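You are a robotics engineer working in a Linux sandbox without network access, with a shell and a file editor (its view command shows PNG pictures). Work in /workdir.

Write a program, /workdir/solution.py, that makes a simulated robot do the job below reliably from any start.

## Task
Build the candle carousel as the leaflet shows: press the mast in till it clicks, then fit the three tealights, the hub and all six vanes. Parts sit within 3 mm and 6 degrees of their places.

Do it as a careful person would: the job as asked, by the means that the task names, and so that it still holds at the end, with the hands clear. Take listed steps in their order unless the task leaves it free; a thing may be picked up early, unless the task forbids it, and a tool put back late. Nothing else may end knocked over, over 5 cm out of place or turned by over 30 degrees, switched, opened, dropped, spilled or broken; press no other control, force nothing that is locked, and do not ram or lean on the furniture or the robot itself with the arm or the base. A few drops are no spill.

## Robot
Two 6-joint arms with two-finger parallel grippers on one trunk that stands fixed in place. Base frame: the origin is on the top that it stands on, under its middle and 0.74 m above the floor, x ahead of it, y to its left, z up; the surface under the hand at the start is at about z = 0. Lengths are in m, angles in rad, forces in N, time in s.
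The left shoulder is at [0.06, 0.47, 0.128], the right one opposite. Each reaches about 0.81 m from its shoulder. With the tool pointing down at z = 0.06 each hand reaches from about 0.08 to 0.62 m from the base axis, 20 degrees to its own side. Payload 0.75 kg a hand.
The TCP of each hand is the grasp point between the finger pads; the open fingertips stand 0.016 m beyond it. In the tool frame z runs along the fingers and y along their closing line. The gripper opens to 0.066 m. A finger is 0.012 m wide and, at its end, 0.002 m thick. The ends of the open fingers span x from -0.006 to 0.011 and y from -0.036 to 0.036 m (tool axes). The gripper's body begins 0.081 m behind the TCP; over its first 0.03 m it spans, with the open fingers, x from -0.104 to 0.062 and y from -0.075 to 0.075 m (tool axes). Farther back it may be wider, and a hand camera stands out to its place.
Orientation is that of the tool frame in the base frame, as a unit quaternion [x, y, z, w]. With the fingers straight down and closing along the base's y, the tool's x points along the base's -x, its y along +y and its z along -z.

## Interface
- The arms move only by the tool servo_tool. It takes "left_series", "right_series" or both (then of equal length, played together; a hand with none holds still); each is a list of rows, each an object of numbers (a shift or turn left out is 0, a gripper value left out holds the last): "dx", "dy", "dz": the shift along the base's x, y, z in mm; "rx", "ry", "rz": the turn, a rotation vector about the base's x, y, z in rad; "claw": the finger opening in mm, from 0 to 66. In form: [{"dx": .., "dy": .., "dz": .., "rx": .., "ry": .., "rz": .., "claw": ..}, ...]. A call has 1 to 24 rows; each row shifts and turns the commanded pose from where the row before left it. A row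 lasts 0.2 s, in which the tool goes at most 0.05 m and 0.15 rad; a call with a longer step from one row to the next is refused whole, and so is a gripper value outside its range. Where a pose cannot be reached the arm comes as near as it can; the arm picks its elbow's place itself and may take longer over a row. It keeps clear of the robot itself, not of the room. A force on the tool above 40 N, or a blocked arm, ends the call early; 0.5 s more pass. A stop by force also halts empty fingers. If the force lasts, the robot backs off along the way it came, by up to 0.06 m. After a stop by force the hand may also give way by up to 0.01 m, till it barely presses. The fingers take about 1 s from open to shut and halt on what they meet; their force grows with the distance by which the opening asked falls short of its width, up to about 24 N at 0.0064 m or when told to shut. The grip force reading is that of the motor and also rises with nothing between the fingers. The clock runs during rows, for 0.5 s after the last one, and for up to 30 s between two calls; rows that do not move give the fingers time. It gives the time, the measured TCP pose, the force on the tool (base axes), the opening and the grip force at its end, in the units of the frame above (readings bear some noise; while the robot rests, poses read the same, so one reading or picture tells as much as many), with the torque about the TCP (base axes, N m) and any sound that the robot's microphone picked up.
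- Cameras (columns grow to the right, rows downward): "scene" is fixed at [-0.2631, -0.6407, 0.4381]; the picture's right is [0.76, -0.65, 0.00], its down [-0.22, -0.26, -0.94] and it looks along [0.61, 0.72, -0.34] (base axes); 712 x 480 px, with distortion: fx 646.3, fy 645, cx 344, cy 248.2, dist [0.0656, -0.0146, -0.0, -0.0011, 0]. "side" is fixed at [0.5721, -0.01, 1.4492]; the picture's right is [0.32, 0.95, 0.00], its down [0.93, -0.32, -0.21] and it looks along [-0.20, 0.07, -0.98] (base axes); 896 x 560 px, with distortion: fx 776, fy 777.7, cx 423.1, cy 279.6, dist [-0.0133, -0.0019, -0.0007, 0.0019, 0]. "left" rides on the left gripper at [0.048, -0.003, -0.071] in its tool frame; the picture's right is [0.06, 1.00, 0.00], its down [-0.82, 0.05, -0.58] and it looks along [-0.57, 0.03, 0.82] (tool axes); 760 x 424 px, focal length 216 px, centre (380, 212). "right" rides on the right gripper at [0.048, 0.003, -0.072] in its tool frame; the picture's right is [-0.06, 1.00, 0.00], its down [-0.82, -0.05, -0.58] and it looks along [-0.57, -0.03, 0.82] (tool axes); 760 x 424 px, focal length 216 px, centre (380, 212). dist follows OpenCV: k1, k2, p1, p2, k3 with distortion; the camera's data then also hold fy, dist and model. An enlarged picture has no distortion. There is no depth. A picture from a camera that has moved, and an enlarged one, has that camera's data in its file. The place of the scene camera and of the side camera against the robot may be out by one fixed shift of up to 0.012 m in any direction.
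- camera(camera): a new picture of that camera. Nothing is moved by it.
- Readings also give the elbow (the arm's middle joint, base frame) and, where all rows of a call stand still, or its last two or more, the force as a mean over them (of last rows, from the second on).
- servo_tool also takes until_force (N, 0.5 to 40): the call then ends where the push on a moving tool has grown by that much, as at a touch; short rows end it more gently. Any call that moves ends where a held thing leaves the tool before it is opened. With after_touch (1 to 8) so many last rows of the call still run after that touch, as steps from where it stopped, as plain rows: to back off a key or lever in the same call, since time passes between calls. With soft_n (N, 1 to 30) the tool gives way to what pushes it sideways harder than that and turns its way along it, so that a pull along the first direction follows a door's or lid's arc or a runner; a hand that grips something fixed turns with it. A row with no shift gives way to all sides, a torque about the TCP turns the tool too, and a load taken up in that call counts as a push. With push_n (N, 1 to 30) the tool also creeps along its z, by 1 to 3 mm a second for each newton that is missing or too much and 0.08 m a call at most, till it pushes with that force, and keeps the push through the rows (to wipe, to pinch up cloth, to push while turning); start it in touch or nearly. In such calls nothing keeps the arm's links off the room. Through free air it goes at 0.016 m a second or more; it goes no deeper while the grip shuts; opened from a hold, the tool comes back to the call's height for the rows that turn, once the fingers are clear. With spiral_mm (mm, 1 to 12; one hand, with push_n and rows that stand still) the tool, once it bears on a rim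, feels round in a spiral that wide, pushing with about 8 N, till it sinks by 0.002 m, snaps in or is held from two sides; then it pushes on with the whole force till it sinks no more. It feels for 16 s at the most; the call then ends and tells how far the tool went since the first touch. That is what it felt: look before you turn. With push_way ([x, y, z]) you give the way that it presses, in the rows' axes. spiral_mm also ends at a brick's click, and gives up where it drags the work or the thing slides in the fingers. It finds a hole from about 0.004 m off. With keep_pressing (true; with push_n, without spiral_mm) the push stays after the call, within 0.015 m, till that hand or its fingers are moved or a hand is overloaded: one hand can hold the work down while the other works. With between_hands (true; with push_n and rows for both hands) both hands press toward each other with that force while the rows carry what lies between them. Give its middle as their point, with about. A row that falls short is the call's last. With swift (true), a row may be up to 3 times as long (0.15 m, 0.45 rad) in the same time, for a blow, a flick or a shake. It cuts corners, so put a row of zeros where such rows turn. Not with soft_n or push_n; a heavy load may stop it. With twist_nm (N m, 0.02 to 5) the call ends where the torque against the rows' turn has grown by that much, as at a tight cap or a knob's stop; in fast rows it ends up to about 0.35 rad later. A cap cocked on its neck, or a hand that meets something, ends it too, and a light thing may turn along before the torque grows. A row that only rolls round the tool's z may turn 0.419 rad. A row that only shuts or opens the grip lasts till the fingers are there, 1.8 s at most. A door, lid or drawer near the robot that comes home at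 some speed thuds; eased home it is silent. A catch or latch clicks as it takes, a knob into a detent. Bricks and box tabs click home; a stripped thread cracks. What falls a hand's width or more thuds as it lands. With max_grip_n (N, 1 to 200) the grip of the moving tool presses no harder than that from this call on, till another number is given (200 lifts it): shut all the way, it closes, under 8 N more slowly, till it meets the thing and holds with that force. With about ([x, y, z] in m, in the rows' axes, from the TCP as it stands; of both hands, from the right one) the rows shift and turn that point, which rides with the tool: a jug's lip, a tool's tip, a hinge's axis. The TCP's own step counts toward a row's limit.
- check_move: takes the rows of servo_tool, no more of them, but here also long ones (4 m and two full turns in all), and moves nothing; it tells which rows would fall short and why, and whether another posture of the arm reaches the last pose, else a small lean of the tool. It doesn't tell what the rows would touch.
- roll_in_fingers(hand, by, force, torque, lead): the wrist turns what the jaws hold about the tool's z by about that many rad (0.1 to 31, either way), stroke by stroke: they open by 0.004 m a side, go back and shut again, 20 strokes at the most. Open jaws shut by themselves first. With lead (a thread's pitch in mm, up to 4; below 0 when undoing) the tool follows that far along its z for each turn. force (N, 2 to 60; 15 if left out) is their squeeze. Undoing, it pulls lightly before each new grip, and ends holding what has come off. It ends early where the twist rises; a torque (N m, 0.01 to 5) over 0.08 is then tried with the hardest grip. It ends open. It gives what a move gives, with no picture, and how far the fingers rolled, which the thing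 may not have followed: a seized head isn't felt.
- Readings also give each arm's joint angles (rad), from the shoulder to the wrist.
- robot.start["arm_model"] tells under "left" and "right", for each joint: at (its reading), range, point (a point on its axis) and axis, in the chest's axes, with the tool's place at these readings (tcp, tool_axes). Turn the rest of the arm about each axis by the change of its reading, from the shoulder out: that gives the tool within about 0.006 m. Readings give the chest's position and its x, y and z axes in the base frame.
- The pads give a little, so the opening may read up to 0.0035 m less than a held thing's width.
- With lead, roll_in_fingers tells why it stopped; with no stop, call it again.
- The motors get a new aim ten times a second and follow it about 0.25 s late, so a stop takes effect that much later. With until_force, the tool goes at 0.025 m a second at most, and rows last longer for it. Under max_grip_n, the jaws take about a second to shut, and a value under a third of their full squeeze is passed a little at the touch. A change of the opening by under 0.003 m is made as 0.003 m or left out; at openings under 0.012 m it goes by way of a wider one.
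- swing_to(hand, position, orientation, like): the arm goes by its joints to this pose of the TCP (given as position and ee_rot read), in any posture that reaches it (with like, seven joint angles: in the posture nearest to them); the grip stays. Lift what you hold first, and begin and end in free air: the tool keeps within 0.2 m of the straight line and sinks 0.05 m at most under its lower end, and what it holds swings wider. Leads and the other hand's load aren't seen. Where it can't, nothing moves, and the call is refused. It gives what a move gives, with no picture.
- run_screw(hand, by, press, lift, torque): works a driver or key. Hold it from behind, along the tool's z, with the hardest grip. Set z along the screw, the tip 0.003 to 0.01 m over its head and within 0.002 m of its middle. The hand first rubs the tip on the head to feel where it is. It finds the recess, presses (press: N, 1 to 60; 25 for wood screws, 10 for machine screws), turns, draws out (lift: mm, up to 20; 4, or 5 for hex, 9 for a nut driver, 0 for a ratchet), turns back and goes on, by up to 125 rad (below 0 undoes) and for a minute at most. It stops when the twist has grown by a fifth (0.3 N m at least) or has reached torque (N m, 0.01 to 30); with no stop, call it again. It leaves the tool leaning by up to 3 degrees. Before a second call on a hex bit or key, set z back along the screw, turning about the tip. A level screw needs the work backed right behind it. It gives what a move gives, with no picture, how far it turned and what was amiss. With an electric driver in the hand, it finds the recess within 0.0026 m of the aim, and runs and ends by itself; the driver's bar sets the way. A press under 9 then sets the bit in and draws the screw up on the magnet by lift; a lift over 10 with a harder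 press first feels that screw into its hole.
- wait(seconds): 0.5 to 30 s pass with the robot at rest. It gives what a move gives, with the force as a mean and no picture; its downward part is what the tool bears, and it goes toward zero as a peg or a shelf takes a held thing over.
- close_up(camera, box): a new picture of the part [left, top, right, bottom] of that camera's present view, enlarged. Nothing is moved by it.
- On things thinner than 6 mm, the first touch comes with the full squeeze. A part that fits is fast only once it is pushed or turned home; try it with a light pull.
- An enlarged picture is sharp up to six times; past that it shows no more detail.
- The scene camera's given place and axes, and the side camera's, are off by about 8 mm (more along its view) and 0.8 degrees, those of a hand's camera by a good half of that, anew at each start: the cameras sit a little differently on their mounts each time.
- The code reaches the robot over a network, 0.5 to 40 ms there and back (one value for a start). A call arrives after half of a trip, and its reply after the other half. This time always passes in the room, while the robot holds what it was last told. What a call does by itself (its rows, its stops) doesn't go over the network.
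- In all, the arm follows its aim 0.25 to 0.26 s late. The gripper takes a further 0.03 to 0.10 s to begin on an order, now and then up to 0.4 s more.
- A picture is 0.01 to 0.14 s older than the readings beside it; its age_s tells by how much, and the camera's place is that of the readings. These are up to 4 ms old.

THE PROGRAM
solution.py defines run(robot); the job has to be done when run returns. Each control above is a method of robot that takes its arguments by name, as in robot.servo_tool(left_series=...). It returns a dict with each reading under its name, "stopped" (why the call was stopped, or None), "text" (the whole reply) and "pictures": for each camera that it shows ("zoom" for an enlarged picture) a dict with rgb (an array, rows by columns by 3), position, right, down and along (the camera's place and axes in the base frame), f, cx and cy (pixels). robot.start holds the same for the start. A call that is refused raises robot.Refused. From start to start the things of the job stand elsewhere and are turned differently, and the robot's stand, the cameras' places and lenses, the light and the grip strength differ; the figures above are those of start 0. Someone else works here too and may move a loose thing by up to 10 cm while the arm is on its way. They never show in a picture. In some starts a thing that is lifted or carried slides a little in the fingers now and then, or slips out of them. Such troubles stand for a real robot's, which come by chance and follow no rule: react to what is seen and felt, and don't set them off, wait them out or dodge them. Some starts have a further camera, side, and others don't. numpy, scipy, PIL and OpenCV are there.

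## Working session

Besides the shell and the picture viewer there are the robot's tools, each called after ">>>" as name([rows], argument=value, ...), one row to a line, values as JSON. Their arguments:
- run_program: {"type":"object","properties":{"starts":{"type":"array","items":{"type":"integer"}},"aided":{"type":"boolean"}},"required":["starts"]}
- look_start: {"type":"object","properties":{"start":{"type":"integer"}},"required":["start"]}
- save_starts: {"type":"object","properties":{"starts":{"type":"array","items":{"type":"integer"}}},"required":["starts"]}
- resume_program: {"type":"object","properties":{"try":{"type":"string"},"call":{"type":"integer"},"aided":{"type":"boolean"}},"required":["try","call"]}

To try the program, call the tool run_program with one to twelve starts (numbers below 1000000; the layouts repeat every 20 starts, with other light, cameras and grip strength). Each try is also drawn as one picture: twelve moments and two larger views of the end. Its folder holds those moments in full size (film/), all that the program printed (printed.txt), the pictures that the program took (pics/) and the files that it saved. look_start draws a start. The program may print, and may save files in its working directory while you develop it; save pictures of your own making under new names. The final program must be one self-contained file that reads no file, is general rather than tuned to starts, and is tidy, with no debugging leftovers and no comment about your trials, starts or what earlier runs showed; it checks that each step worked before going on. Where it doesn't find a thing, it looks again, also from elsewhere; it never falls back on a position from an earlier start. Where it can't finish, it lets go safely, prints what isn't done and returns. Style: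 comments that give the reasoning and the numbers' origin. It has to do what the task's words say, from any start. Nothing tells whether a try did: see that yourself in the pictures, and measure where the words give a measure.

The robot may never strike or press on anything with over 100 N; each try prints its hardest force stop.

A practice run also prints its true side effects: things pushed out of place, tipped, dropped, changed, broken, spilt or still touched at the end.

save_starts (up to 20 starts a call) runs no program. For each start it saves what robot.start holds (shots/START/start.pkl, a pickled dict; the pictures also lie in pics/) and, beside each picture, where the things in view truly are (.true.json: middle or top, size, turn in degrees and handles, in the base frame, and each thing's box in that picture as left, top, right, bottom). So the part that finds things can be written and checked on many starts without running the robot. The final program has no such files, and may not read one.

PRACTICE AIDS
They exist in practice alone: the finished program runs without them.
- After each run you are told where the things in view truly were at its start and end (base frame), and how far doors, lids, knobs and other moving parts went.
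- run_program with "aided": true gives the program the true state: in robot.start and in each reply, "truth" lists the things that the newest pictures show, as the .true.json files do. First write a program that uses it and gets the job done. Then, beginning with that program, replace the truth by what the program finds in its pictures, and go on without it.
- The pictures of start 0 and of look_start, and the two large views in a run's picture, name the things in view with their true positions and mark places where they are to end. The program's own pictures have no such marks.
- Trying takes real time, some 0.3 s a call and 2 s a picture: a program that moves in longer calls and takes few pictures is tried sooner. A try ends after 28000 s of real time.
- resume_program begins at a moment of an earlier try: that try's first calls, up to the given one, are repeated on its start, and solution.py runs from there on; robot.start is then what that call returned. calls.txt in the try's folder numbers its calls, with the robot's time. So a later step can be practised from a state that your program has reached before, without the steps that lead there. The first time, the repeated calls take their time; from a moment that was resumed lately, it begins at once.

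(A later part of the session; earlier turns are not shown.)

```bash
cd /workdir; grep -a "STATE\|PLAN\|DELIVER\|TROUBLE\|Lost\|Trouble\|cut short\|found\|absent\|rotor\|drag" runs/029_start66/log.txt | cut -c1-190 | awk '$1>=200 || $1=="<run_path>.Lost:"' | head -90
```

```text
 208   287 rotor 0.95 3
 209   287 rotor 0.89 -1
 209   287 STATE vane2 call 209
 209   287 PLAN vane [ 170.07 -141.35   17.31] r w5 lean17 c1.73 -> MEET(r w5 lean81 c1.05) l w9 lean16 c0.54 on hub yaw 100 spin 0
 223   305 DELIVER vane r w5 lean-1 c0.00 -> MEET(r w5 lean81 c1.05) l w9 lean16 c0.54 on hub yaw 100 spin 0
 239   336 DELIVER vane l w9 lean-1 c0.00 -> l w9 lean16 c0.39 on hub yaw 100 spin 0
 242   349 rotor 0.71 -0
 253   361 rotor 0.94 1
 254   361 rotor 0.83 -0
 254   361 STATE vane3 call 254
 254   361 PLAN vane [  35.8  -301.19   23.1 ] r w9 lean35 c0.88 -> r w9 lean16 c0.72 on hub yaw -140 spin 0
 268   379 DELIVER vane r w9 lean-1 c0.00 -> r w9 lean17 c0.55 on hub yaw -140 spin 0
 271   387 rotor 0.87 1
 278   394 rotor 0.24 1
 278   394 TROUBLE Traceback (most recent call last):
    self.await_rotor(arm)
  File "solution.py", line 2297, in await_rotor
    if abs(self.sight_rotor(arm)) < (2 if count else 4) * DEG:
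  File "solution.py", line 2284, in sight_rotor
    raise Lost(hub)
<run_path>.Lost: the hub is not where it was
 278   394 STATE vane0 call 278
 279   398 cut short [] stopped in row 11 (right hand): the force on the tool passed its limit at 44 N (the readings are from after the stop); the commanded pose is now the measured one righ
 287   414 found [] hints [array([ 0.02, -0.11,  0.04]), array([ 0.03, -0.14,  0.04]), array([ 0.01, -0.17,  0.05]), array([ 0.01, -0.14,  0.06])]
 289   421 found [] hints [array([ 0.08, -0.13,  0.03]), array([ 0.09, -0.1 ,  0.02]), array([ 0.1 , -0.17,  0.05]), array([ 0.  , -0.15,  0.07])]
 292   430 found [] hints [array([-0.01,  0.09,  0.05]), array([0.05, 0.01, 0.06]), array([ 0.1 , -0.17,  0.05]), array([ 0.  , -0.15,  0.07])]
 292   430 STATE hub0 call 292
 325   487 found [] hints [array([ 0.19, -0.09,  0.03]), array([ 0.19, -0.13,  0.03]), array([-0.42,  0.12,  0.04]), array([-0.42,  0.09,  0.04])]
 329   499 found [] hints [array([ 0.19, -0.09,  0.03]), array([ 0.19, -0.13,  0.03]), array([ 0.2 , -0.11,  0.06]), array([ 0.21, -0.14,  0.06])]
 331   506 found [] hints [array([ 0.19, -0.09,  0.03]), array([ 0.21, -0.15,  0.06]), array([ 0.21, -0.11,  0.06]), array([ 0.21, -0.14,  0.07])]
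 333   512 found [] hints [array([ 0.19, -0.09,  0.03]), array([ 0.21, -0.15,  0.06]), array([ 0.21, -0.11,  0.06]), array([ 0.21, -0.14,  0.07])]
 337   520 found [] hints [array([ 0.19, -0.13,  0.04]), array([ 0.19, -0.09,  0.03]), array([ 0.2 , -0.11,  0.06]), array([ 0.21, -0.09,  0.06])]
 339   525 found [] hints [array([ 0.19, -0.13,  0.03]), array([ 0.19, -0.09,  0.03]), array([ 0.21, -0.11,  0.06]), array([ 0.21, -0.08,  0.06])]
 341   533 found [] hints [array([ 0.21, -0.15,  0.06]), array([ 0.19, -0.13,  0.03]), array([ 0.21, -0.11,  0.06]), array([ 0.21, -0.08,  0.06])]
 345   542 found [] hints [array([-0.45,  0.22,  0.04]), array([-0.48,  0.24,  0.04]), array([-0.43,  0.12,  0.04]), array([-0.43,  0.09,  0.04])]
 347   550 found [] hints [array([-0.49,  0.29,  0.04]), array([-0.46,  0.29,  0.04]), array([-0.44,  0.12,  0.04]), array([-0.47,  0.12,  0.03])]
 349   557 found [] hints [array([-0.49,  0.29,  0.04]), array([-0.46,  0.29,  0.04]), array([-0.49,  0.11,  0.03]), array([-0.46,  0.1 ,  0.04])]
 353   567 found [] hints [array([-0.45,  0.21,  0.03]), array([-0.47,  0.23,  0.03]), array([-0.48,  0.07,  0.04]), array([-0.45,  0.05,  0.04])]
 355   573 found [] hints [array([-0.44,  0.22,  0.03]), array([-0.46,  0.24,  0.03]), array([-0.48,  0.07,  0.04]), array([-0.45,  0.06,  0.04])]
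 358   584 found [] hints [array([-0.44,  0.22,  0.03]), array([-0.46,  0.24,  0.03]), array([-0.46,  0.06,  0.04]), array([-0.44,  0.05,  0.04])]
 358   584 STATE hub0 call 358
 390   644 found [] hints [array([ 0.19, -0.09,  0.03]), array([ 0.19, -0.13,  0.03]), array([-0.42,  0.12,  0.04]), array([-0.42,  0.09,  0.04])]
 394   656 found [] hints [array([ 0.19, -0.09,  0.03]), array([ 0.19, -0.13,  0.04]), array([ 0.2 , -0.11,  0.06]), array([ 0.21, -0.14,  0.06])]
 396   662 found [] hints [array([ 0.21, -0.15,  0.06]), array([ 0.19, -0.09,  0.03]), array([ 0.21, -0.11,  0.06]), array([ 0.21, -0.14,  0.07])]
 398   669 found [] hints [array([ 0.19, -0.09,  0.03]), array([ 0.21, -0.15,  0.06]), array([ 0.21, -0.11,  0.06]), array([ 0.21, -0.14,  0.07])]
 402   676 found [] hints [array([ 0.19, -0.13,  0.04]), array([ 0.19, -0.09,  0.03]), array([ 0.2 , -0.11,  0.06]), array([ 0.21, -0.09,  0.06])]
 404   682 found [] hints [array([ 0.19, -0.13,  0.03]), array([ 0.19, -0.09,  0.03]), array([ 0.21, -0.11,  0.06]), array([ 0.21, -0.08,  0.06])]
 406   690 found [] hints [array([ 0.21, -0.15,  0.06]), array([ 0.19, -0.13,  0.03]), array([ 0.21, -0.11,  0.06]), array([ 0.21, -0.08,  0.06])]
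 410   699 found [] hints [array([-0.44,  0.22,  0.04]), array([-0.47,  0.23,  0.04]), array([-0.43,  0.12,  0.04]), array([-0.43,  0.09,  0.04])]
 412   706 found [] hints [array([-0.49,  0.29,  0.04]), array([-0.46,  0.29,  0.04]), array([-0.44,  0.12,  0.03]), array([-0.47,  0.13,  0.03])]
 414   713 found [] hints [array([-0.49,  0.29,  0.04]), array([-0.46,  0.29,  0.04]), array([-0.49,  0.11,  0.03]), array([-0.47,  0.12,  0.04])]
 418   723 found [] hints [array([-0.45,  0.21,  0.03]), array([-0.47,  0.22,  0.03]), array([-0.48,  0.06,  0.04]), array([-0.46,  0.04,  0.04])]
 420   728 found [] hints [array([-0.44,  0.22,  0.04]), array([-0.46,  0.24,  0.03]), array([-0.48,  0.07,  0.04]), array([-0.44,  0.04,  0.04])]
 423   739 found [] hints [array([-0.44,  0.22,  0.04]), array([-0.46,  0.24,  0.03]), array([-0.47,  0.06,  0.04]), array([-0.44,  0.04,  0.04])]
 423   739 STATE hub0 call 423
 455   800 found [] hints [array([ 0.19, -0.09,  0.03]), array([ 0.19, -0.13,  0.03]), array([-0.42,  0.12,  0.04]), array([-0.42,  0.09,  0.04])]
 459   811 found [] hints [array([ 0.19, -0.09,  0.03]), array([ 0.19, -0.13,  0.04]), array([ 0.2 , -0.11,  0.06]), array([ 0.21, -0.14,  0.06])]
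 461   817 found [] hints [array([ 0.19, -0.09,  0.03]), array([ 0.21, -0.15,  0.06]), array([ 0.21, -0.11,  0.06]), array([ 0.21, -0.14,  0.07])]
 463   823 found [] hints [array([ 0.19, -0.09,  0.03]), array([ 0.21, -0.15,  0.06]), array([ 0.21, -0.11,  0.06]), array([ 0.21, -0.14,  0.07])]
 467   830 found [] hints [array([ 0.19, -0.13,  0.04]), array([ 0.19, -0.09,  0.03]), array([ 0.21, -0.11,  0.06]), array([ 0.2 , -0.14,  0.07])]
 469   836 found [] hints [array([ 0.21, -0.07,  0.06]), array([ 0.19, -0.13,  0.03]), array([ 0.21, -0.11,  0.06]), array([ 0.21, -0.08,  0.06])]
 471   843 found [] hints [array([ 0.21, -0.07,  0.06]), array([ 0.21, -0.15,  0.06]), array([ 0.21, -0.11,  0.06]), array([ 0.21, -0.08,  0.06])]
 475   853 found [] hints [array([-0.45,  0.22,  0.04]), array([-0.47,  0.23,  0.03]), array([-0.43,  0.12,  0.04]), array([-0.43,  0.09,  0.04])]
 477   860 found [] hints [array([-0.49,  0.29,  0.04]), array([-0.46,  0.29,  0.04]), array([-0.44,  0.12,  0.03]), array([-0.47,  0.12,  0.03])]
 479   866 found [] hints [array([-0.49,  0.29,  0.03]), array([-0.52,  0.29,  0.03]), array([-0.44,  0.11,  0.03]), array([-0.47,  0.12,  0.03])]
 483   877 found [] hints [array([-0.44,  0.21,  0.03]), array([-0.46,  0.23,  0.03]), array([-0.49,  0.06,  0.04]), array([-0.44,  0.04,  0.04])]
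 485   883 found [] hints [array([-0.44,  0.26,  0.03]), array([-0.42,  0.23,  0.02]), array([-0.43,  0.04,  0.04]), array([-0.48,  0.06,  0.04])]
 487   890 found [] hints [array([-0.44,  0.26,  0.03]), array([-0.48,  0.26,  0.02]), array([-0.43,  0.05,  0.04]), array([-0.46,  0.07,  0.03])]
 487   890 STATE hub0 call 487
 520   954 found [] hints [array([ 0.19, -0.09,  0.03]), array([ 0.19, -0.13,  0.03]), array([-0.42,  0.12,  0.04]), array([-0.42,  0.09,  0.04])]
 524   965 found [] hints [array([ 0.19, -0.09,  0.03]), array([ 0.19, -0.13,  0.04]), array([ 0.2 , -0.11,  0.06]), array([ 0.21, -0.14,  0.06])]
 526   971 found [] hints [array([ 0.19, -0.09,  0.03]), array([ 0.21, -0.15,  0.06]), array([ 0.21, -0.11,  0.06]), array([ 0.21, -0.14,  0.07])]
 528   978 found [] hints [array([ 0.19, -0.09,  0.03]), array([ 0.21, -0.15,  0.06]), array([ 0.21, -0.11,  0.06]), array([ 0.21, -0.14,  0.07])]
 532   985 found [] hints [array([ 0.19, -0.13,  0.04]), array([ 0.19, -0.09,  0.03]), array([ 0.21, -0.11,  0.06]), array([ 0.2 , -0.14,  0.07])]
 534   990 found [] hints [array([ 0.19, -0.13,  0.03]), array([ 0.19, -0.09,  0.03]), array([ 0.21, -0.11,  0.06]), array([ 0.21, -0.08,  0.06])]
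 536   998 found [] hints [array([ 0.21, -0.15,  0.06]), array([ 0.19, -0.13,  0.03]), array([ 0.21, -0.11,  0.06]), array([ 0.21, -0.08,  0.06])]
 540  1007 found [] hints [array([-0.45,  0.22,  0.04]), array([-0.47,  0.23,  0.03]), array([-0.43,  0.11,  0.04]), array([-0.43,  0.08,  0.03])]
 542  1014 found [] hints [array([-0.49,  0.29,  0.04]), array([-0.46,  0.28,  0.04]), array([-0.44,  0.12,  0.04]), array([-0.47,  0.12,  0.03])]
 544  1021 found [] hints [array([-0.49,  0.29,  0.04]), array([-0.52,  0.28,  0.03]), array([-0.44,  0.11,  0.03]), array([-0.47,  0.12,  0.03])]
 548  1032 found [] hints [array([-0.44,  0.22,  0.04]), array([-0.46,  0.24,  0.03]), array([-0.49,  0.06,  0.04]), array([-0.49,  0.09,  0.04])]
 550  1038 found [] hints [array([-0.44,  0.26,  0.02]), array([-0.43,  0.23,  0.02]), array([-0.44,  0.04,  0.04]), array([-0.48,  0.06,  0.04])]
 552  1046 found [] hints [array([-0.44,  0.26,  0.02]), array([-0.47,  0.26,  0.02]), array([-0.43,  0.05,  0.04]), array([-0.47,  0.07,  0.03])]
 552  1046 STATE hub0 call 552
 585  1110 found [] hints [array([ 0.19, -0.09,  0.03]), array([ 0.19, -0.13,  0.03]), array([-0.42,  0.12,  0.04]), array([-0.42,  0.09,  0.04])]
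 589  1121 found [] hints [array([ 0.19, -0.09,  0.04]), array([ 0.19, -0.13,  0.04]), array([ 0.2 , -0.11,  0.06]), array([ 0.21, -0.14,  0.06])]
 591  1127 found [] hints [array([ 0.19, -0.09,  0.03]), array([ 0.21, -0.07,  0.06]), array([ 0.21, -0.11,  0.06]), array([ 0.21, -0.14,  0.07])]
 593  1134 found [] hints [array([ 0.19, -0.09,  0.03]), array([ 0.21, -0.07,  0.06]), array([ 0.21, -0.11,  0.06]), array([ 0.21, -0.14,  0.07])]
 597  1141 found [] hints [array([ 0.19, -0.13,  0.04]), array([ 0.19, -0.09,  0.03]), array([ 0.21, -0.11,  0.06]), array([ 0.2 , -0.14,  0.07])]
 599  1146 found [] hints [array([ 0.19, -0.13,  0.03]), array([ 0.21, -0.15,  0.06]), array([ 0.21, -0.11,  0.06]), array([ 0.21, -0.08,  0.06])]
 601  1153 found [] hints [array([ 0.21, -0.15,  0.06]), array([ 0.19, -0.13,  0.03]), array([ 0.21, -0.11,  0.06]), array([ 0.21, -0.08,  0.06])]
```

```bash
cd /workdir; sed -n '/ 271   387 refit vane/,/ 287   414/p' runs/029_start66/log.txt | cut -c1-400 | head -50; sed -n 270,284p runs/029_start66/calls.txt | cut -c1-300
```

```text
 271   387 refit vane share 0.88 80 [-0.25 -0.35 -0.82  1.24 -0.75 -0.68]
 271   387    view 59 ERR [ 0.1  0.2 -1.7] yaw -0.1 tilt 3.6/2 true [-58. -42. 198.] -140
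 271   387 rotor 0.87 1
 271   387 refit hub share 0.99 117 [ 0.67  0.31  0.08 -1.32 -1.19 -0.19]
 271   387    view 60 ERR [0.3 0.7 0.1] yaw -0.2 tilt 1.8/2 true [-10.   0. 161.] -19
 272   388 lowered to 17 [ 0.3  -0.01  0.59] [-5.0, -9.7, -3.7]
 273   390 lowered to 7 [ 0.14 -0.59 -6.93] [5.8, 13.9, 4.4]
 274   391 lowered to -3 [0.8  0.07 1.82] [5.2, 10.7, 5.7]
 278   394 rotor 0.24 1
 278   394 refit hub share 0.35 178 [  7.71   7.4   -8.07  19.63 -13.72   9.85]
 278   394    view 61 ERR [0. 0. 0.] yaw -0.2 tilt 0.0/2 true [-10.   0. 161.] -19
 278   394 TROUBLE Traceback (most recent call last):
  File "solution.py", line 2680, in release
    self.await_rotor(arm)
    ~~~~~~~~~~~~~~~~^^^^^
  File "solution.py", line 2297, in await_rotor
    if abs(self.sight_rotor(arm)) < (2 if count else 4) * DEG:
           ~~~~~~~~~~~~~~~~^^^^^
  File "solution.py", line 2284, in sight_rotor
    raise Lost(hub)
<run_path>.Lost: the hub is not where it was

 278   394 STATE vane0 call 278
 279   398 cut short [] stopped in row 11 (right hand): the force on the tool passed its limit at 44 N (the readings are from after the stop); the commanded pose is now the measured one right [ 0.82  0.7   0.67  0.54  1.45 -2.42]
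 287   414 vane [0.6  0.55 0.49 0.49] share 0.20 [  18.98 -192.82   41.9 ]
270 387.0 s servo_tool
271 387.0 s close_up
272 388.4 s servo_tool
273 390.0 s servo_tool
274 391.1 s servo_tool
275 392.2 s servo_tool
276 393.3 s servo_tool
277 394.4 s servo_tool
278 394.4 s close_up
279 398.0 s servo_tool
280 398.7 s swing_to
281 404.1 s servo_tool
282 405.0 s servo_tool
283 407.5 s servo_tool
284 407.5 s camera
```

View /workdir/runs/029_start66/film.png

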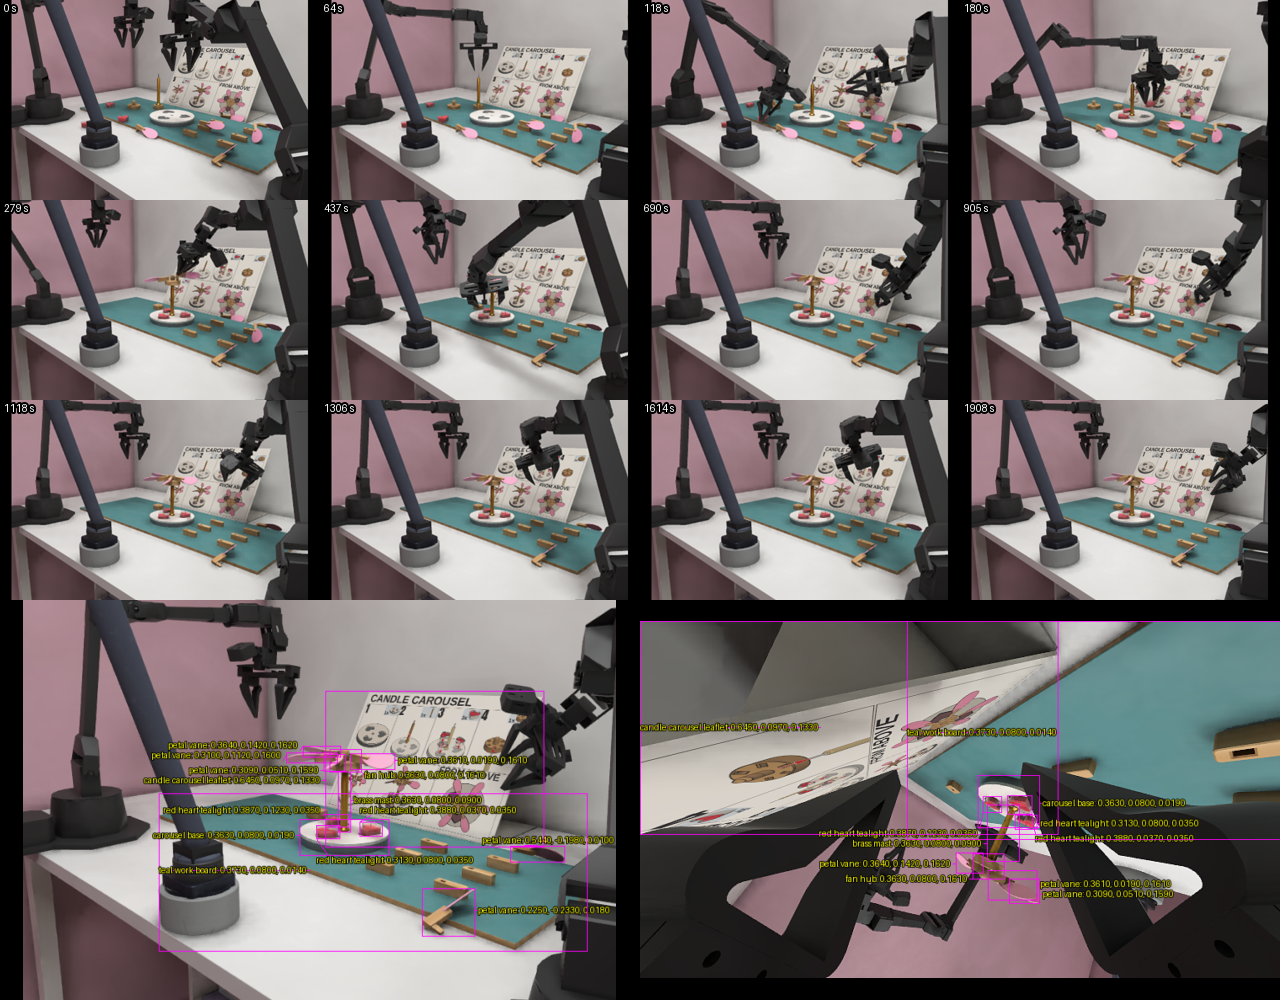

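```bash
cd /workdir; cat dev/vw.py; ls runs/029_start66/views | tail -3; python3 dev/vw.py runs/029_start66 60 61; grep -a "cut short" runs/029_start66/log.txt | cut -c1-600; ls runs/029_start66/pics | sed -n '60,110p' | tr '\n' ' '
```

```text
"""python3 dev/vw.py run_dir n[:i] ... [-raw] -> v/a.png"""
exec(open('/workdir/dev/sv.py').read())
ALL=dict(SHAPES,board=BOARD,blocks=BLOCKS,base=BASE)
def loadv(d,n):
    D=pickle.load(open(f'{d}/views/{int(n):03d}.pkl','rb'));T=[]
    for t in D['things']:
        x=Thing(t['name'],ALL[t['name']],t['pose']);x.__dict__.update(t);T.append(x)
    return [undump(v) for v in D['views']],T,T[D['index']]
if __name__=='__main__':
    a=[x for x in sys.argv[2:] if x[0]!='-'];ims=[];L=[];d=sys.argv[1]
    for s in a:
        if '/' in s:d=s;continue
        V,T,t=loadv(d,s.split(':')[0])
        for v in ([V[int(s.split(':')[1])]] if ':' in s else V):
            ims.append(v.rgb if '-raw' in sys.argv else overlay(G,v,T[1:],T));L.append(s)
    c=3 if '-3' in sys.argv else 2
    save(ims,min(c,len(ims)),760 if c==2 else 520,L)
059.pkl
060.pkl
061.pkl
 279   398 cut short [] stopped in row 11 (right hand): the force on the tool passed its limit at 44 N (the readings are from after the stop); the commanded pose is now the measured one right [ 0.82  0.7   0.67  0.54  1.45 -2.42]
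103_zoom.png 111_zoom.json 111_zoom.png 114_zoom.json 114_zoom.png 120_zoom.json 120_zoom.png 123_zoom.json 123_zoom.png 131_zoom.json 131_zoom.png 134_zoom.json 134_zoom.png 142_zoom.json 142_zoom.png 146_zoom.json 146_zoom.png 157_zoom.json 157_zoom.png 158_zoom.json 158_zoom.png 160_zoom.json 160_zoom.png 162_zoom.json 162_zoom.png 165_zoom.json 165_zoom.png 172_zoom.json 172_zoom.png 176_zoom.json 176_zoom.png 186_zoom.json 186_zoom.png 187_zoom.json 187_zoom.png 190_zoom.json 190_zoom.png 199_zoom.json 199_zoom.png 201_zoom.json 201_zoom.png 210_zoom.json 210_zoom.png 211_zoom.json 211_zoom.png 213_zoom.json 213_zoom.png 222_zoom.json 222_zoom.png 226_zoom.json 226_zoom.png 
```

```bash
cd /workdir; cat src/h_cell.py; cat src/e_arm.py
```

```text
# --------------------------------------------------------------------------
# Both arms in the scene: travelling, looking, and the opening survey
# --------------------------------------------------------------------------

# Tool poses for the right arm in the robot's frame (mirrored for the left): x, y, z (m), then its
# turn about the vertical and its leans about its own y and x (degrees). They were chosen so that
# every place in reach is seen from several sides, and every joint swings far enough to tell its
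# offset from the others'. All keep the arm above the mast, and clear of the leaflet and the wall.
SURVEY = [(0.26, -0.20, 0.30, -10, -5, -5), (0.15, -0.11, 0.25, 20, -5, -20), (0.15, -0.09, 0.23, -30, 20, -25),
          (0.42, -0.33, 0.25, -135, 35, 30), (0.18, -0.37, 0.22, -40, 10, -27), (0.22, -0.43, 0.18, 35, 0, -25),
          (0.37, -0.06, 0.23, 165, 35, -5), (0.44, -0.38, 0.23, 170, -5, 0)]
PARKED = (0.28, -0.42, 0.28, 0, 0, 0)
ARMS_APART = 0.06       # leaves room for the short straight moves, which don't mind the other arm


def hand_things(arm):
    return [Thing("fingers", fingers_shape(round(arm.opening / MM)), arm.pose), Thing("gripper", GRIPPER, arm.pose)]


def board_agreement(view, poses, pixels, teal):
    """For stacked camera poses: how well teal pixels fall on the bare board, and the others off it."""
    rays = np.c_[(pixels - view.middle) / view.f, np.ones(len(pixels))] @ np.swapaxes(poses[:, :3, :3], 1, 2)
    eyes = poses[:, None, :3, 3]
    slope = rays[..., :2] / np.maximum(-rays[..., 2:], 0.05)
    on_board = -(np.abs(eyes[..., :2] + slope * (eyes[..., 2:] - BOARD_TOP)) - BOARD_HALF).max(-1)
    off_base = np.linalg.norm(eyes[..., :2] + slope * (eyes[..., 2:] - 0.02) - [-0.01, 0], axis=-1) - 0.088
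    return np.clip(np.minimum(on_board, off_base) / 0.006, -1, 1) @ teal / len(pixels)


def search_camera(view, spread):
    """A rough camera pose from the board's outline alone, by a narrowing random search."""
    rng = np.random.default_rng(0)
    pixels = rng.integers(0, view.size, (2500, 2))
    pixels = pixels[view.mask(BLACK)[pixels[:, 1], pixels[:, 0]] < 100][:1200]
    teal = view.mask(TEAL)[pixels[:, 1], pixels[:, 0]] / 127.5 - 1
    steps = rng.normal(size=(600, 6)) * spread
    for _ in range(9):
        poses = np.array([moved(view.pose, step) for step in steps])
        score = board_agreement(view, poses, pixels, teal) - 0.001 * ((steps / spread) ** 2).sum(1)
        best = steps[np.argsort(-score)[:25]]
        steps = np.vstack([best[:5], rng.multivariate_normal(best.mean(0), 1.5 * np.cov(best.T), 200)])
    return moved(view.pose, best[0])


class Cell:
    def __init__(self, robot):
        self.robot = robot
        self.arms = self.left, self.right = Arm(robot, "left"), Arm(robot, "right")
        self.left.other, self.right.other = self.right, self.left
        self.scene = Scene(self.arms)

    def posture(self, arm, x, y, z, spin, lean_y, lean_x):
        s = SIDE[arm.side]
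        R = rot(s * spin * DEG * Z) @ DOWN @ rot(np.array([s * lean_x, lean_y, 0]) * DEG)
        return arm.angles(arm.calibration.base @ inverse(arm.shoulder) @ frame(R, (x, s * y, z)))

    def travel(self, arm, goal, opening=None, meeting=False):
        """Take the arm to these angles by a clear route; the other arm makes way unless they are to meet."""
        widest = max(arm.opening, opening or 0)
        if not meeting and ball_gap(*arm_balls(arm, goal, widest), *arm_balls(arm.other, arm.other.q)) < ARMS_APART:
            self.park(arm.other, make_way=False)
        way = self.scene.route(arm, goal, widest)
        if way is None and not meeting and self.scene.route(arm, goal, widest, other=False):
            self.park(arm.other, make_way=False)
            way = self.scene.route(arm, goal, widest)
        if way is None:
            raise Trouble("no clear route")
        self.drive(arm, way, opening)

    def drive(self, arm, way, opening=None):
        path = []
        for a, b in zip([arm.q] + way, way):
            # Each stretch eases out, so that the lagging arm cuts no corner and comes to rest evenly.
            rows = np.vstack([a, arm.rows_between(a, b, 1.0)])
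            path += list(rows[1:-1]) + [b + 0.3 * (rows[-2] - b), b]
        arm.follow(np.array(path), opening)

    def park(self, arm, make_way=True):
        goal = self.posture(arm, *PARKED)
        if np.abs(goal - arm.q).max() > 0.05:
            if make_way:
                return self.travel(arm, goal)
            way = self.scene.route(arm, goal)
            if way is None:
                raise Trouble("the arms are in each other's way")
            self.drive(arm, way)

    def look(self, arm, at=None, radius=0.0):
        """A picture from the hand's camera; given a ball (m), an enlarged one of just that."""
        if at is None:
            picture = self.robot.camera(camera=arm.side)["pictures"][arm.side]
            arm.casts += filter(None, [colour_cast(picture["rgb"])])
        else:
            whole = self.robot.start["pictures"][arm.side]
            size = np.array(whole["rgb"].shape[1::-1])
            x, y, depth = apply(inverse(arm.pose @ arm.calibration.mount), at)
            depth = max(depth, 0.02)
            # Enlarged pictures gain detail up to six times.
            half = size / 2 * np.clip(2 * whole["f"] * radius / depth / size[1], 1 / 6, 1)
            middle = np.clip(whole["f"] * np.array([x, y]) / depth + [whole["cx"], whole["cy"]], half, size - half)
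            box_px = np.r_[middle - half, middle + half].round().astype(int).tolist()
            picture = self.robot.close_up(camera=arm.side, box=box_px)["pictures"]["zoom"]
        return self.view_of(arm, picture)

    def view_of(self, arm, picture):
        view = View(picture, arm.pose @ arm.calibration.mount, np.median(arm.casts or [(0, 0)], axis=0))
        view.arm, view.read_angles = arm, arm.read_angles
        view.blockers = [hand_things(a)[0] for a in self.arms] + hand_things(arm.other)[1:]
        return view

    def in_view(self, arm, thing):
        """Whether a hand's camera would show a thing well from where it is."""
        view = self.view_of(arm, self.robot.start["pictures"][arm.side])
        points = apply(thing.pose, thing.shape.outposts())
        pixels, depth = view.project(points)
        seen = view.inside(pixels, depth, 20) & view.unhidden(points, [t for t in self.scene.things if t is not thing])
        return np.linalg.norm(view.pose[:3, 3] - thing.middle) < 0.27 and seen.mean() > 0.55

    def viewpoint(self, arm, thing, back, lean=(0, 45), unlike=()):
        """Angles from which the hand's camera sees a thing well, from a direction unlike some others."""
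        at = thing.middle
        R = np.array([rot(tip * DEG * heading(azimuth)) @ DOWN @ rot(spin * DEG * Z)
                      for tip in range(lean[0], lean[1] + 1, 15) for azimuth in range(0, 360, 30)
                      for spin in range(0, 360, 45)])
        tools = np.tile(np.eye(4), (len(R), 1, 1))
        tools[:, :3, :3], tools[:, :3, 3] = R, at - back * R[:, :, 2]
        q = arm.angles(tools, 1)
        usable = np.flatnonzero(~np.isnan(q).any(1))
        if not len(usable):
            return None
        usable = usable[self.scene.arm_gap(arm, q[usable], other=False) > ROUTE_MARGIN]
        others = [t for t in self.scene.things if t is not thing]
        if arm.other.held is thing:
            usable = usable[ball_gap(*arm_balls(arm, q[usable]), *arm_balls(arm.other, arm.other.q)) > ARMS_APART]
            others += hand_things(arm.other)
        q, eyes = q[usable], (tools[usable] @ arm.calibration.mount)[:, :3, 3]
        cost = awkwardness(q) + 0.03 * np.linalg.norm((q - arm.q) * ROWS_PER_RAD, axis=1)
        for eye in unlike:
            cost += 3 * (unit(eyes - at) @ unit(eye - at)).clip(0) ** 4
        points = apply(thing.pose, thing.shape.outposts())
        best = np.argsort(cost)[:25]
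        for k in best:
            cost[k] += 4 * (1 - unhidden(eyes[k], points, others).mean())
        return q[best[np.argmin(cost[best])]] if len(best) else None

    def localise(self, view, roughly):
        """Fit the camera to the board and what is fixed on it. Gives the fit."""
        fixed, things = self.scene.fixed, self.scene.things
        expected, tool = view.pose, view.blockers[self.arms.index(view.arm)]
        movers = [view, tool]
        if roughly:
            motion = search_camera(view, np.array([0.02, 0.02, 0.008, 0.06, 0.06, 0.06])) @ inverse(view.pose)
            view.pose, tool.pose = motion @ view.pose, motion @ tool.pose
            fit_edges([(view, t) for t in fixed[::2]], movers, things, (20, 12, 8), prior(0.02, 0.1), expected)
        return fit_edges([(view, t) for t in fixed], movers, things, (8, 5, 3, 2, 2, 1), prior(0.02, 0.1), expected)

    def calibrate_with(self, view):
        calibration = view.arm.calibration
        expected = view.pose
        fit = self.localise(view, len(calibration.sightings) < 3)
        if fit.share < 0.5 and len(calibration.sightings) >= 3:
            self.repose(view)
            fit = self.localise(view, True)
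        log(view.arm.side, "share %.2f" % fit.share, fit.count, np.array(apart(expected, view.pose)) / [MM, DEG])
        if fit.share >= 0.45 and fit.count > 100:
            calibration.sightings.append((view.read_angles, view.pose, fit.information))
            calibration.refit()
        else:
            self.repose(view)

    def repose(self, view):
        """Put a view where the present calibration says it was."""
        tool = view.arm.calibration.tool(view.read_angles)
        view.pose = tool @ view.arm.calibration.mount
        view.blockers[self.arms.index(view.arm)].pose = tool

    def find_board(self, views):
        """Move the world's origin from the robot to the board's middle, as the first pictures show it."""
        guesses = []
        for view in views:
            seen_from = view.pose
            view.pose = shift(-0.35) @ seen_from      # only the middle of the search: the board is within reach
            guesses.append(search_camera(view, np.array([0.08, 0.1, 0.008, 0.06, 0.06, 0.1]))[:2, 3] - seen_from[:2, 3])
        log("board", guesses)
        for arm in self.arms:
            arm.calibration.nominal_base = shift(*np.mean(guesses, axis=0)) @ arm.shoulder
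            arm.calibration.adopt(arm.calibration.errors)

    def sight_fingers(self, arm, views):
        """The board can't tell how the camera is turned about the tool's axis; the fingers in its picture do."""
        fingers = Thing("fingers", fingers_shape(round(arm.opening / MM)), np.eye(4))
        views = [copy.copy(view) for view in views]
        for view in views:
            view.pose, view.blockers = arm.calibration.mount, []
        fit = fit_edges([(view, fingers) for view in views], views, [], (4, 3, 2, 1, 0.5), prior(0.002, 0.02))
        log("fingers", fit.share, difference(arm.calibration.mount, views[0].pose) * 1e3, np.array(fit.doubt()) * 1e3)
        if fit.share > 0.4:
            arm.calibration.finger_sighting = views[0].pose, fit.information / len(views)
            arm.calibration.refit()

    def sweep(self, arm, postures):
        """Views from those of some postures that are free; each one also improves the calibration."""
        views = []
        for posture in postures:
            goal = self.posture(arm, *posture)
            if not np.isnan(goal).any() and self.scene.arm_gap(arm, goal[None], other=False)[0] > ROUTE_MARGIN:
                with contextlib.suppress(Trouble):
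                    self.travel(arm, goal)
                    views.append(self.look(arm))
                    self.calibrate_with(views[-1])
        return views

    def survey(self):
        """Look over the table with both hands' cameras, and calibrate the arms on the way. Gives the views."""
        views = []
        for arm in self.arms:
            arm.anchor()
            # The board isn't found yet, but this way only rises, and the hands start above the mast.
            self.drive(arm, [self.posture(arm, *SURVEY[0])], WIDE_OPEN)
            views.append(self.look(arm))
        self.find_board(views)
        for view in views:
            self.repose(view)
            self.calibrate_with(view)
        for arm in self.arms:
            views += self.sweep(arm, SURVEY[1:])
            self.sight_fingers(arm, [view for view in views if view.arm is arm][:4])
        return views
# --------------------------------------------------------------------------
# Moving an arm exactly, although its joints are soft and stick
# --------------------------------------------------------------------------

class Trouble(Exception):
    """A step did not work out; the caller looks again and tries anew."""


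ROW_SHIFT, ROW_TURN, ROWS_A_CALL = 0.045, 0.14, 24     # just under servo_tool's limits


def pose_from_reading(position, quaternion):
    q = unit(np.array(quaternion, float))
    return frame(rot(2 * math.atan2(np.linalg.norm(q[:3]), q[3]) * unit(q[:3])), position)


def camera_pose(picture):
    return orthonormal(frame(np.c_[picture["right"], picture["down"], picture["along"]], picture["position"]))


def joint_axes(base, q):
    """Directions of the six joint axes, a point on each, and the link poses."""
    upper, fore, wrist, tool = poses = links(base, q)
    axes = np.array([base[:3, 2], upper[:3, 1], upper[:3, 1], fore[:3, 2], wrist[:3, 1], tool[:3, 2]])
    return axes, poses[[0, 0, 1, 2, 2, 2], :3, 3], poses


def gravity_torques(q):
    """Rough torques of the links' weight (N m); the masses are guesses that only scale the sag."""
    axes, points, poses = joint_axes(np.eye(4), q)
    torques = np.zeros(6)
    for joints, mass, at in ((2, 0.8, 0.66 * points[2]), (3, 0.7, (points[2] + points[3]) / 2),
                             (6, 0.9, apply(poses[3], [-0.01, 0, -0.11]))):
        torques[:joints] += 9.81 * mass * stack_dot(np.cross(Z, at - points), axes)[:joints]
    return torques


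class Lag:
    """How far each joint stays behind its command: a sag, plus a dead band on the side it came from.

    Both are followed by a small Kalman filter per joint; the starting values
    were measured with slow steps to and fro.
    """

    SAG = np.array([0, -2.8, -2.5, -12, -8, -8]) * 1e-3      # rad per N m

    def __init__(self):
        self.state = np.c_[np.zeros(6), np.array([2, 10.5, 7, 2.5, 3, 2]) * 1e-3]
        self.spread = np.array([np.diag([0.004 ** 2, 0.001 ** 2])] * 6)

    @property
    def band(self):
        return self.state[:, 1]

    def sag(self, q):
        return self.SAG * gravity_torques(q) + self.state[:, 0]

    def learn(self, q, lag, direction, distance):
        """`direction` is +-1 for joints that have just slid slowly, else 0."""
        self.spread[:, 0, 0] += 0.0003 ** 2 + (0.003 * min(distance, 1.0)) ** 2
        surprise = lag - self.sag(q) - direction * self.band
        for j in range(6):
            if direction[j]:
                h = np.array([1, direction[j]])
                gain = self.spread[j] @ h / (h @ self.spread[j] @ h + 0.002 ** 2)
                self.state[j] += gain * surprise[j]
                self.spread[j] -= np.outer(gain, h @ self.spread[j])
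            else:
                self.state[j, 0] += surprise[j] - np.clip(surprise[j], -self.band[j] - 0.004, self.band[j] + 0.004)
        self.state[:, 1] = np.clip(self.band, 0.001, 0.025)


class Arm:
    """One arm. `q` and `pose` are true (calibrated) values; `command` is in the motors' own terms."""

    def __init__(self, robot, side):
        self.robot, self.side = robot, side
        start = robot.start
        self.shoulder = frame(np.array(start["chest axes"]).T, start["chest position"]) @ shift(0.06, -0.47 * SIDE[side])
        self.shoulder = orthonormal(self.shoulder)
        self.other = None
        self.held = self.grip = None    # the thing in the fingers, and its pose in the tool frame
        self.grasp = None
        self.unsure = False             # whether that pose is in doubt
        self.snapped = False            # whether a catch has been heard
        self.casts = []
        self.lag = Lag()
        self.note(start)
        self.calibration = Calibration(self.shoulder, inverse(self.read_pose) @ camera_pose(start["pictures"][side]))
        self.command = None

    def note(self, reply):
        self.reply = reply
        self.read_pose = pose_from_reading(reply[self.side + "_position"], reply[self.side + "_ee_rot"])
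        self.opening = reply[self.side + "_opening"]
        s = SIDE[self.side]
        coarse = np.array(reply[self.side + "_joint angles"])[[0, 1, 3, 4, 5, 6]] * [s, 1, 1, s, 1, s]
        # The pose reads finer than the joints, but near a straight wrist it doesn't tell the two rolls apart.
        fine = solve(self.shoulder, self.read_pose, np.sign(coarse[4]) or 1)
        self.read_angles = fine if np.all(np.abs(fine - coarse) < 0.03) else coarse

    @property
    def q(self):
        return self.read_angles + self.calibration.offsets

    @property
    def pose(self):
        return self.calibration.tool(self.read_angles)

    def tool(self, q):
        return links(self.calibration.base, q)[..., 3, :, :]

    def angles(self, poses, flip=None):
        """True joint angles for true tool poses; NaN where out of reach or too near a joint's end."""
        q = solve(self.calibration.base, poses, flip or np.sign(self.q[4]) or 1)
        read = q - self.calibration.offsets
        usable = np.all((read > LOWEST + END_MARGIN) & (read < HIGHEST - END_MARGIN), axis=-1)
        # A nearly straight elbow or wrist turns small corrections into wide swings.
        usable = np.array(usable & (read[..., 2] > 0.48) & (np.abs(read[..., 4]) > 0.25))
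        folded = usable & (read[..., 2] > 2)
        usable[folded] = self_gap(read[folded]) > 0.003
        return np.where(usable[..., None], q, np.nan)

    def call(self, method, **arguments):
        try:
            reply = method(**arguments)
        except self.robot.Refused as refusal:
            raise Trouble("the robot refused a move: %s" % refusal) from None
        self.snapped |= "heard: snap" in reply["text"]
        for arm in (self, self.other):
            arm.note(reply)
            if arm.held:
                arm.held.pose = arm.pose @ arm.grip
        return reply

    def anchor(self):
        """Make the command known exactly: rows are relative to it, but no reading tells it."""
        self.command = self.read_angles + self.lag.sag(self.q)
        pose = links(self.shoulder, self.command)[3]
        half = rot_vector(pose[:3, :3]) / 2
        quaternion = np.r_[math.sin(np.linalg.norm(half)) * unit(half), math.cos(np.linalg.norm(half))]
        self.call(self.robot.swing_to, hand=self.side, position=pose[:3, 3].tolist(), orientation=quaternion.tolist(),
                  like=list(self.reply[self.side + "_joint angles"]))

    def send(self, commands, opening=None):
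        """One row for each set of commanded angles."""
        poses = links(self.shoulder, np.vstack([self.command, commands]))[:, 3]
        rows = []
        for a, b in zip(poses, poses[1:]):
            step = difference(a, b)
            count = 1 + int(max(np.linalg.norm(step[:3]) / 0.0495, np.linalg.norm(step[3:]) / 0.149))
            values = (step * [1e3, 1e3, 1e3, 1, 1, 1] / count).tolist()
            rows += [dict(zip(("dx", "dy", "dz", "rx", "ry", "rz"), values)) for _ in range(count)]
        if opening is not None:
            rows[0]["claw"] = min(66.0, max(0.0, opening / MM))
        for first in range(0, len(rows), ROWS_A_CALL):
            series = {self.side + "_series": rows[first:first + ROWS_A_CALL]}
            reply = self.call(self.robot.servo_tool, **series)
            if reply["stopped"] or "as far as the arm can" in reply["text"]:
                log("cut short", [t for t in reply["text"].split("\n") if "as far as" in t], reply["stopped"], self.side, self.read_angles)
                self.anchor()
                raise Trouble("a move was cut short: %s" % (reply["stopped"] or "out of reach"))
        self.command = commands[-1]

    def rows_between(self, a, b, speed):
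        """Angles from a to b, evenly spaced so that no row is too long."""
        poses = self.tool(np.linspace(a, b, 13))
        steps = np.array([apart(p, n) for p, n in zip(poses, poses[1:])])
        count = max(12 * (steps / [ROW_SHIFT, ROW_TURN]).max() / speed, np.abs(b - a).max() / 0.3)
        return np.linspace(a, b, max(1, math.ceil(count)) + 1)[1:]

    def follow(self, path, opening=None, rest=1):
        """Go through closely spaced true angles, leading each joint by its lag; then rest for some rows."""
        before, command = self.q, self.command
        direction, commands = np.zeros(6), []
        for q, move in zip(path, np.diff(np.vstack([before, path]), axis=0)):
            direction = np.where(np.abs(move) > 1e-4, np.sign(move), direction)
            lead = self.lag.sag(q) + direction * self.lag.band
            command = np.where(direction != 0, q - self.calibration.offsets + lead, command)
            commands.append(command)
        self.send(np.array(commands + [command] * rest), opening)
        gone = self.q - before
        self.lag.learn(self.q, command - self.read_angles, direction * (np.abs(gone) > 0.002), np.linalg.norm(gone))

    def line(self, goal, step):
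        """True angles along a straight line of the tool, `step` (m) apart."""
        start = self.pose
        d = difference(start, goal)
        count = math.ceil(max(np.linalg.norm(d[:3]) / step, np.linalg.norm(d[3:]) / min(8 * step, 0.11), 1))
        poses = np.array([moved(start, d * k / count) for k in range(1, count + 1)])
        path = solve(self.calibration.base, poses, np.sign(self.q[4]) or 1)
        read = path - self.calibration.offsets
        if not (np.all((read > LOWEST + END_MARGIN / 3) & (read < HIGHEST - END_MARGIN / 3))
                and np.abs(np.diff(np.vstack([self.q, path]), axis=0)).max() < 0.5):
            raise Trouble("a short straight move is out of reach")
        return path

    def spare_big_joints(self, path, point):
        """Leave out joint moves that are too small to be made, and let the wrist make up for them.

        A joint slips by 3 to 5 mrad at the least. At the waist that is 2 mm,
        at the wrist under 1 mm, for a lean that doesn't matter.
        """
        now = self.q
        stay = np.abs(path - now).max(0) < [0.006, 0.004, 0.004, 0, 0, 0.008]
        path = np.where(stay, now, path), path[-1]
        goal, (axes, points, poses) = self.tool(path[1]), joint_axes(self.calibration.base, path[0][-1])
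        at = apply(poses[3], point)
        weights = 1 / np.array([0.3 * MM, 0.3 * MM, 1 * MM, 0.015, 0.015, 0.015])
        slope = np.c_[np.cross(axes, at - points), axes].T * weights[:, None] * ~stay
        miss = np.r_[apply(goal, point) - at, difference(poses[3], goal)[3:]] * weights
        change = np.linalg.solve(slope.T @ slope + np.eye(6) / 0.03 ** 2, slope.T @ miss)
        path = path[0] + np.linspace(0, 1, len(path[0]) + 1)[1:, None] * change
        return np.where(np.abs(path - now).max(0) < 0.0015, now, path)

    def go(self, goal, step=0.012, within=None, point=TIP, **options):
        """Move straight to a pose; with `within` (m), correct till `point` of the tool is that near."""
        self.follow(self.spare_big_joints(self.line(goal, step), point), **options)
        for _ in range(4 if within else 0):
            if self.miss(goal, point) < within:
                break
            self.follow(self.spare_big_joints(self.line(goal, step), point))

    def miss(self, goal, point=TIP):
        """How far a point of the tool is from where it should be; height counts half."""
        return np.linalg.norm((apply(self.pose, point) - apply(goal, point)) * [1, 1, 0.5])
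```

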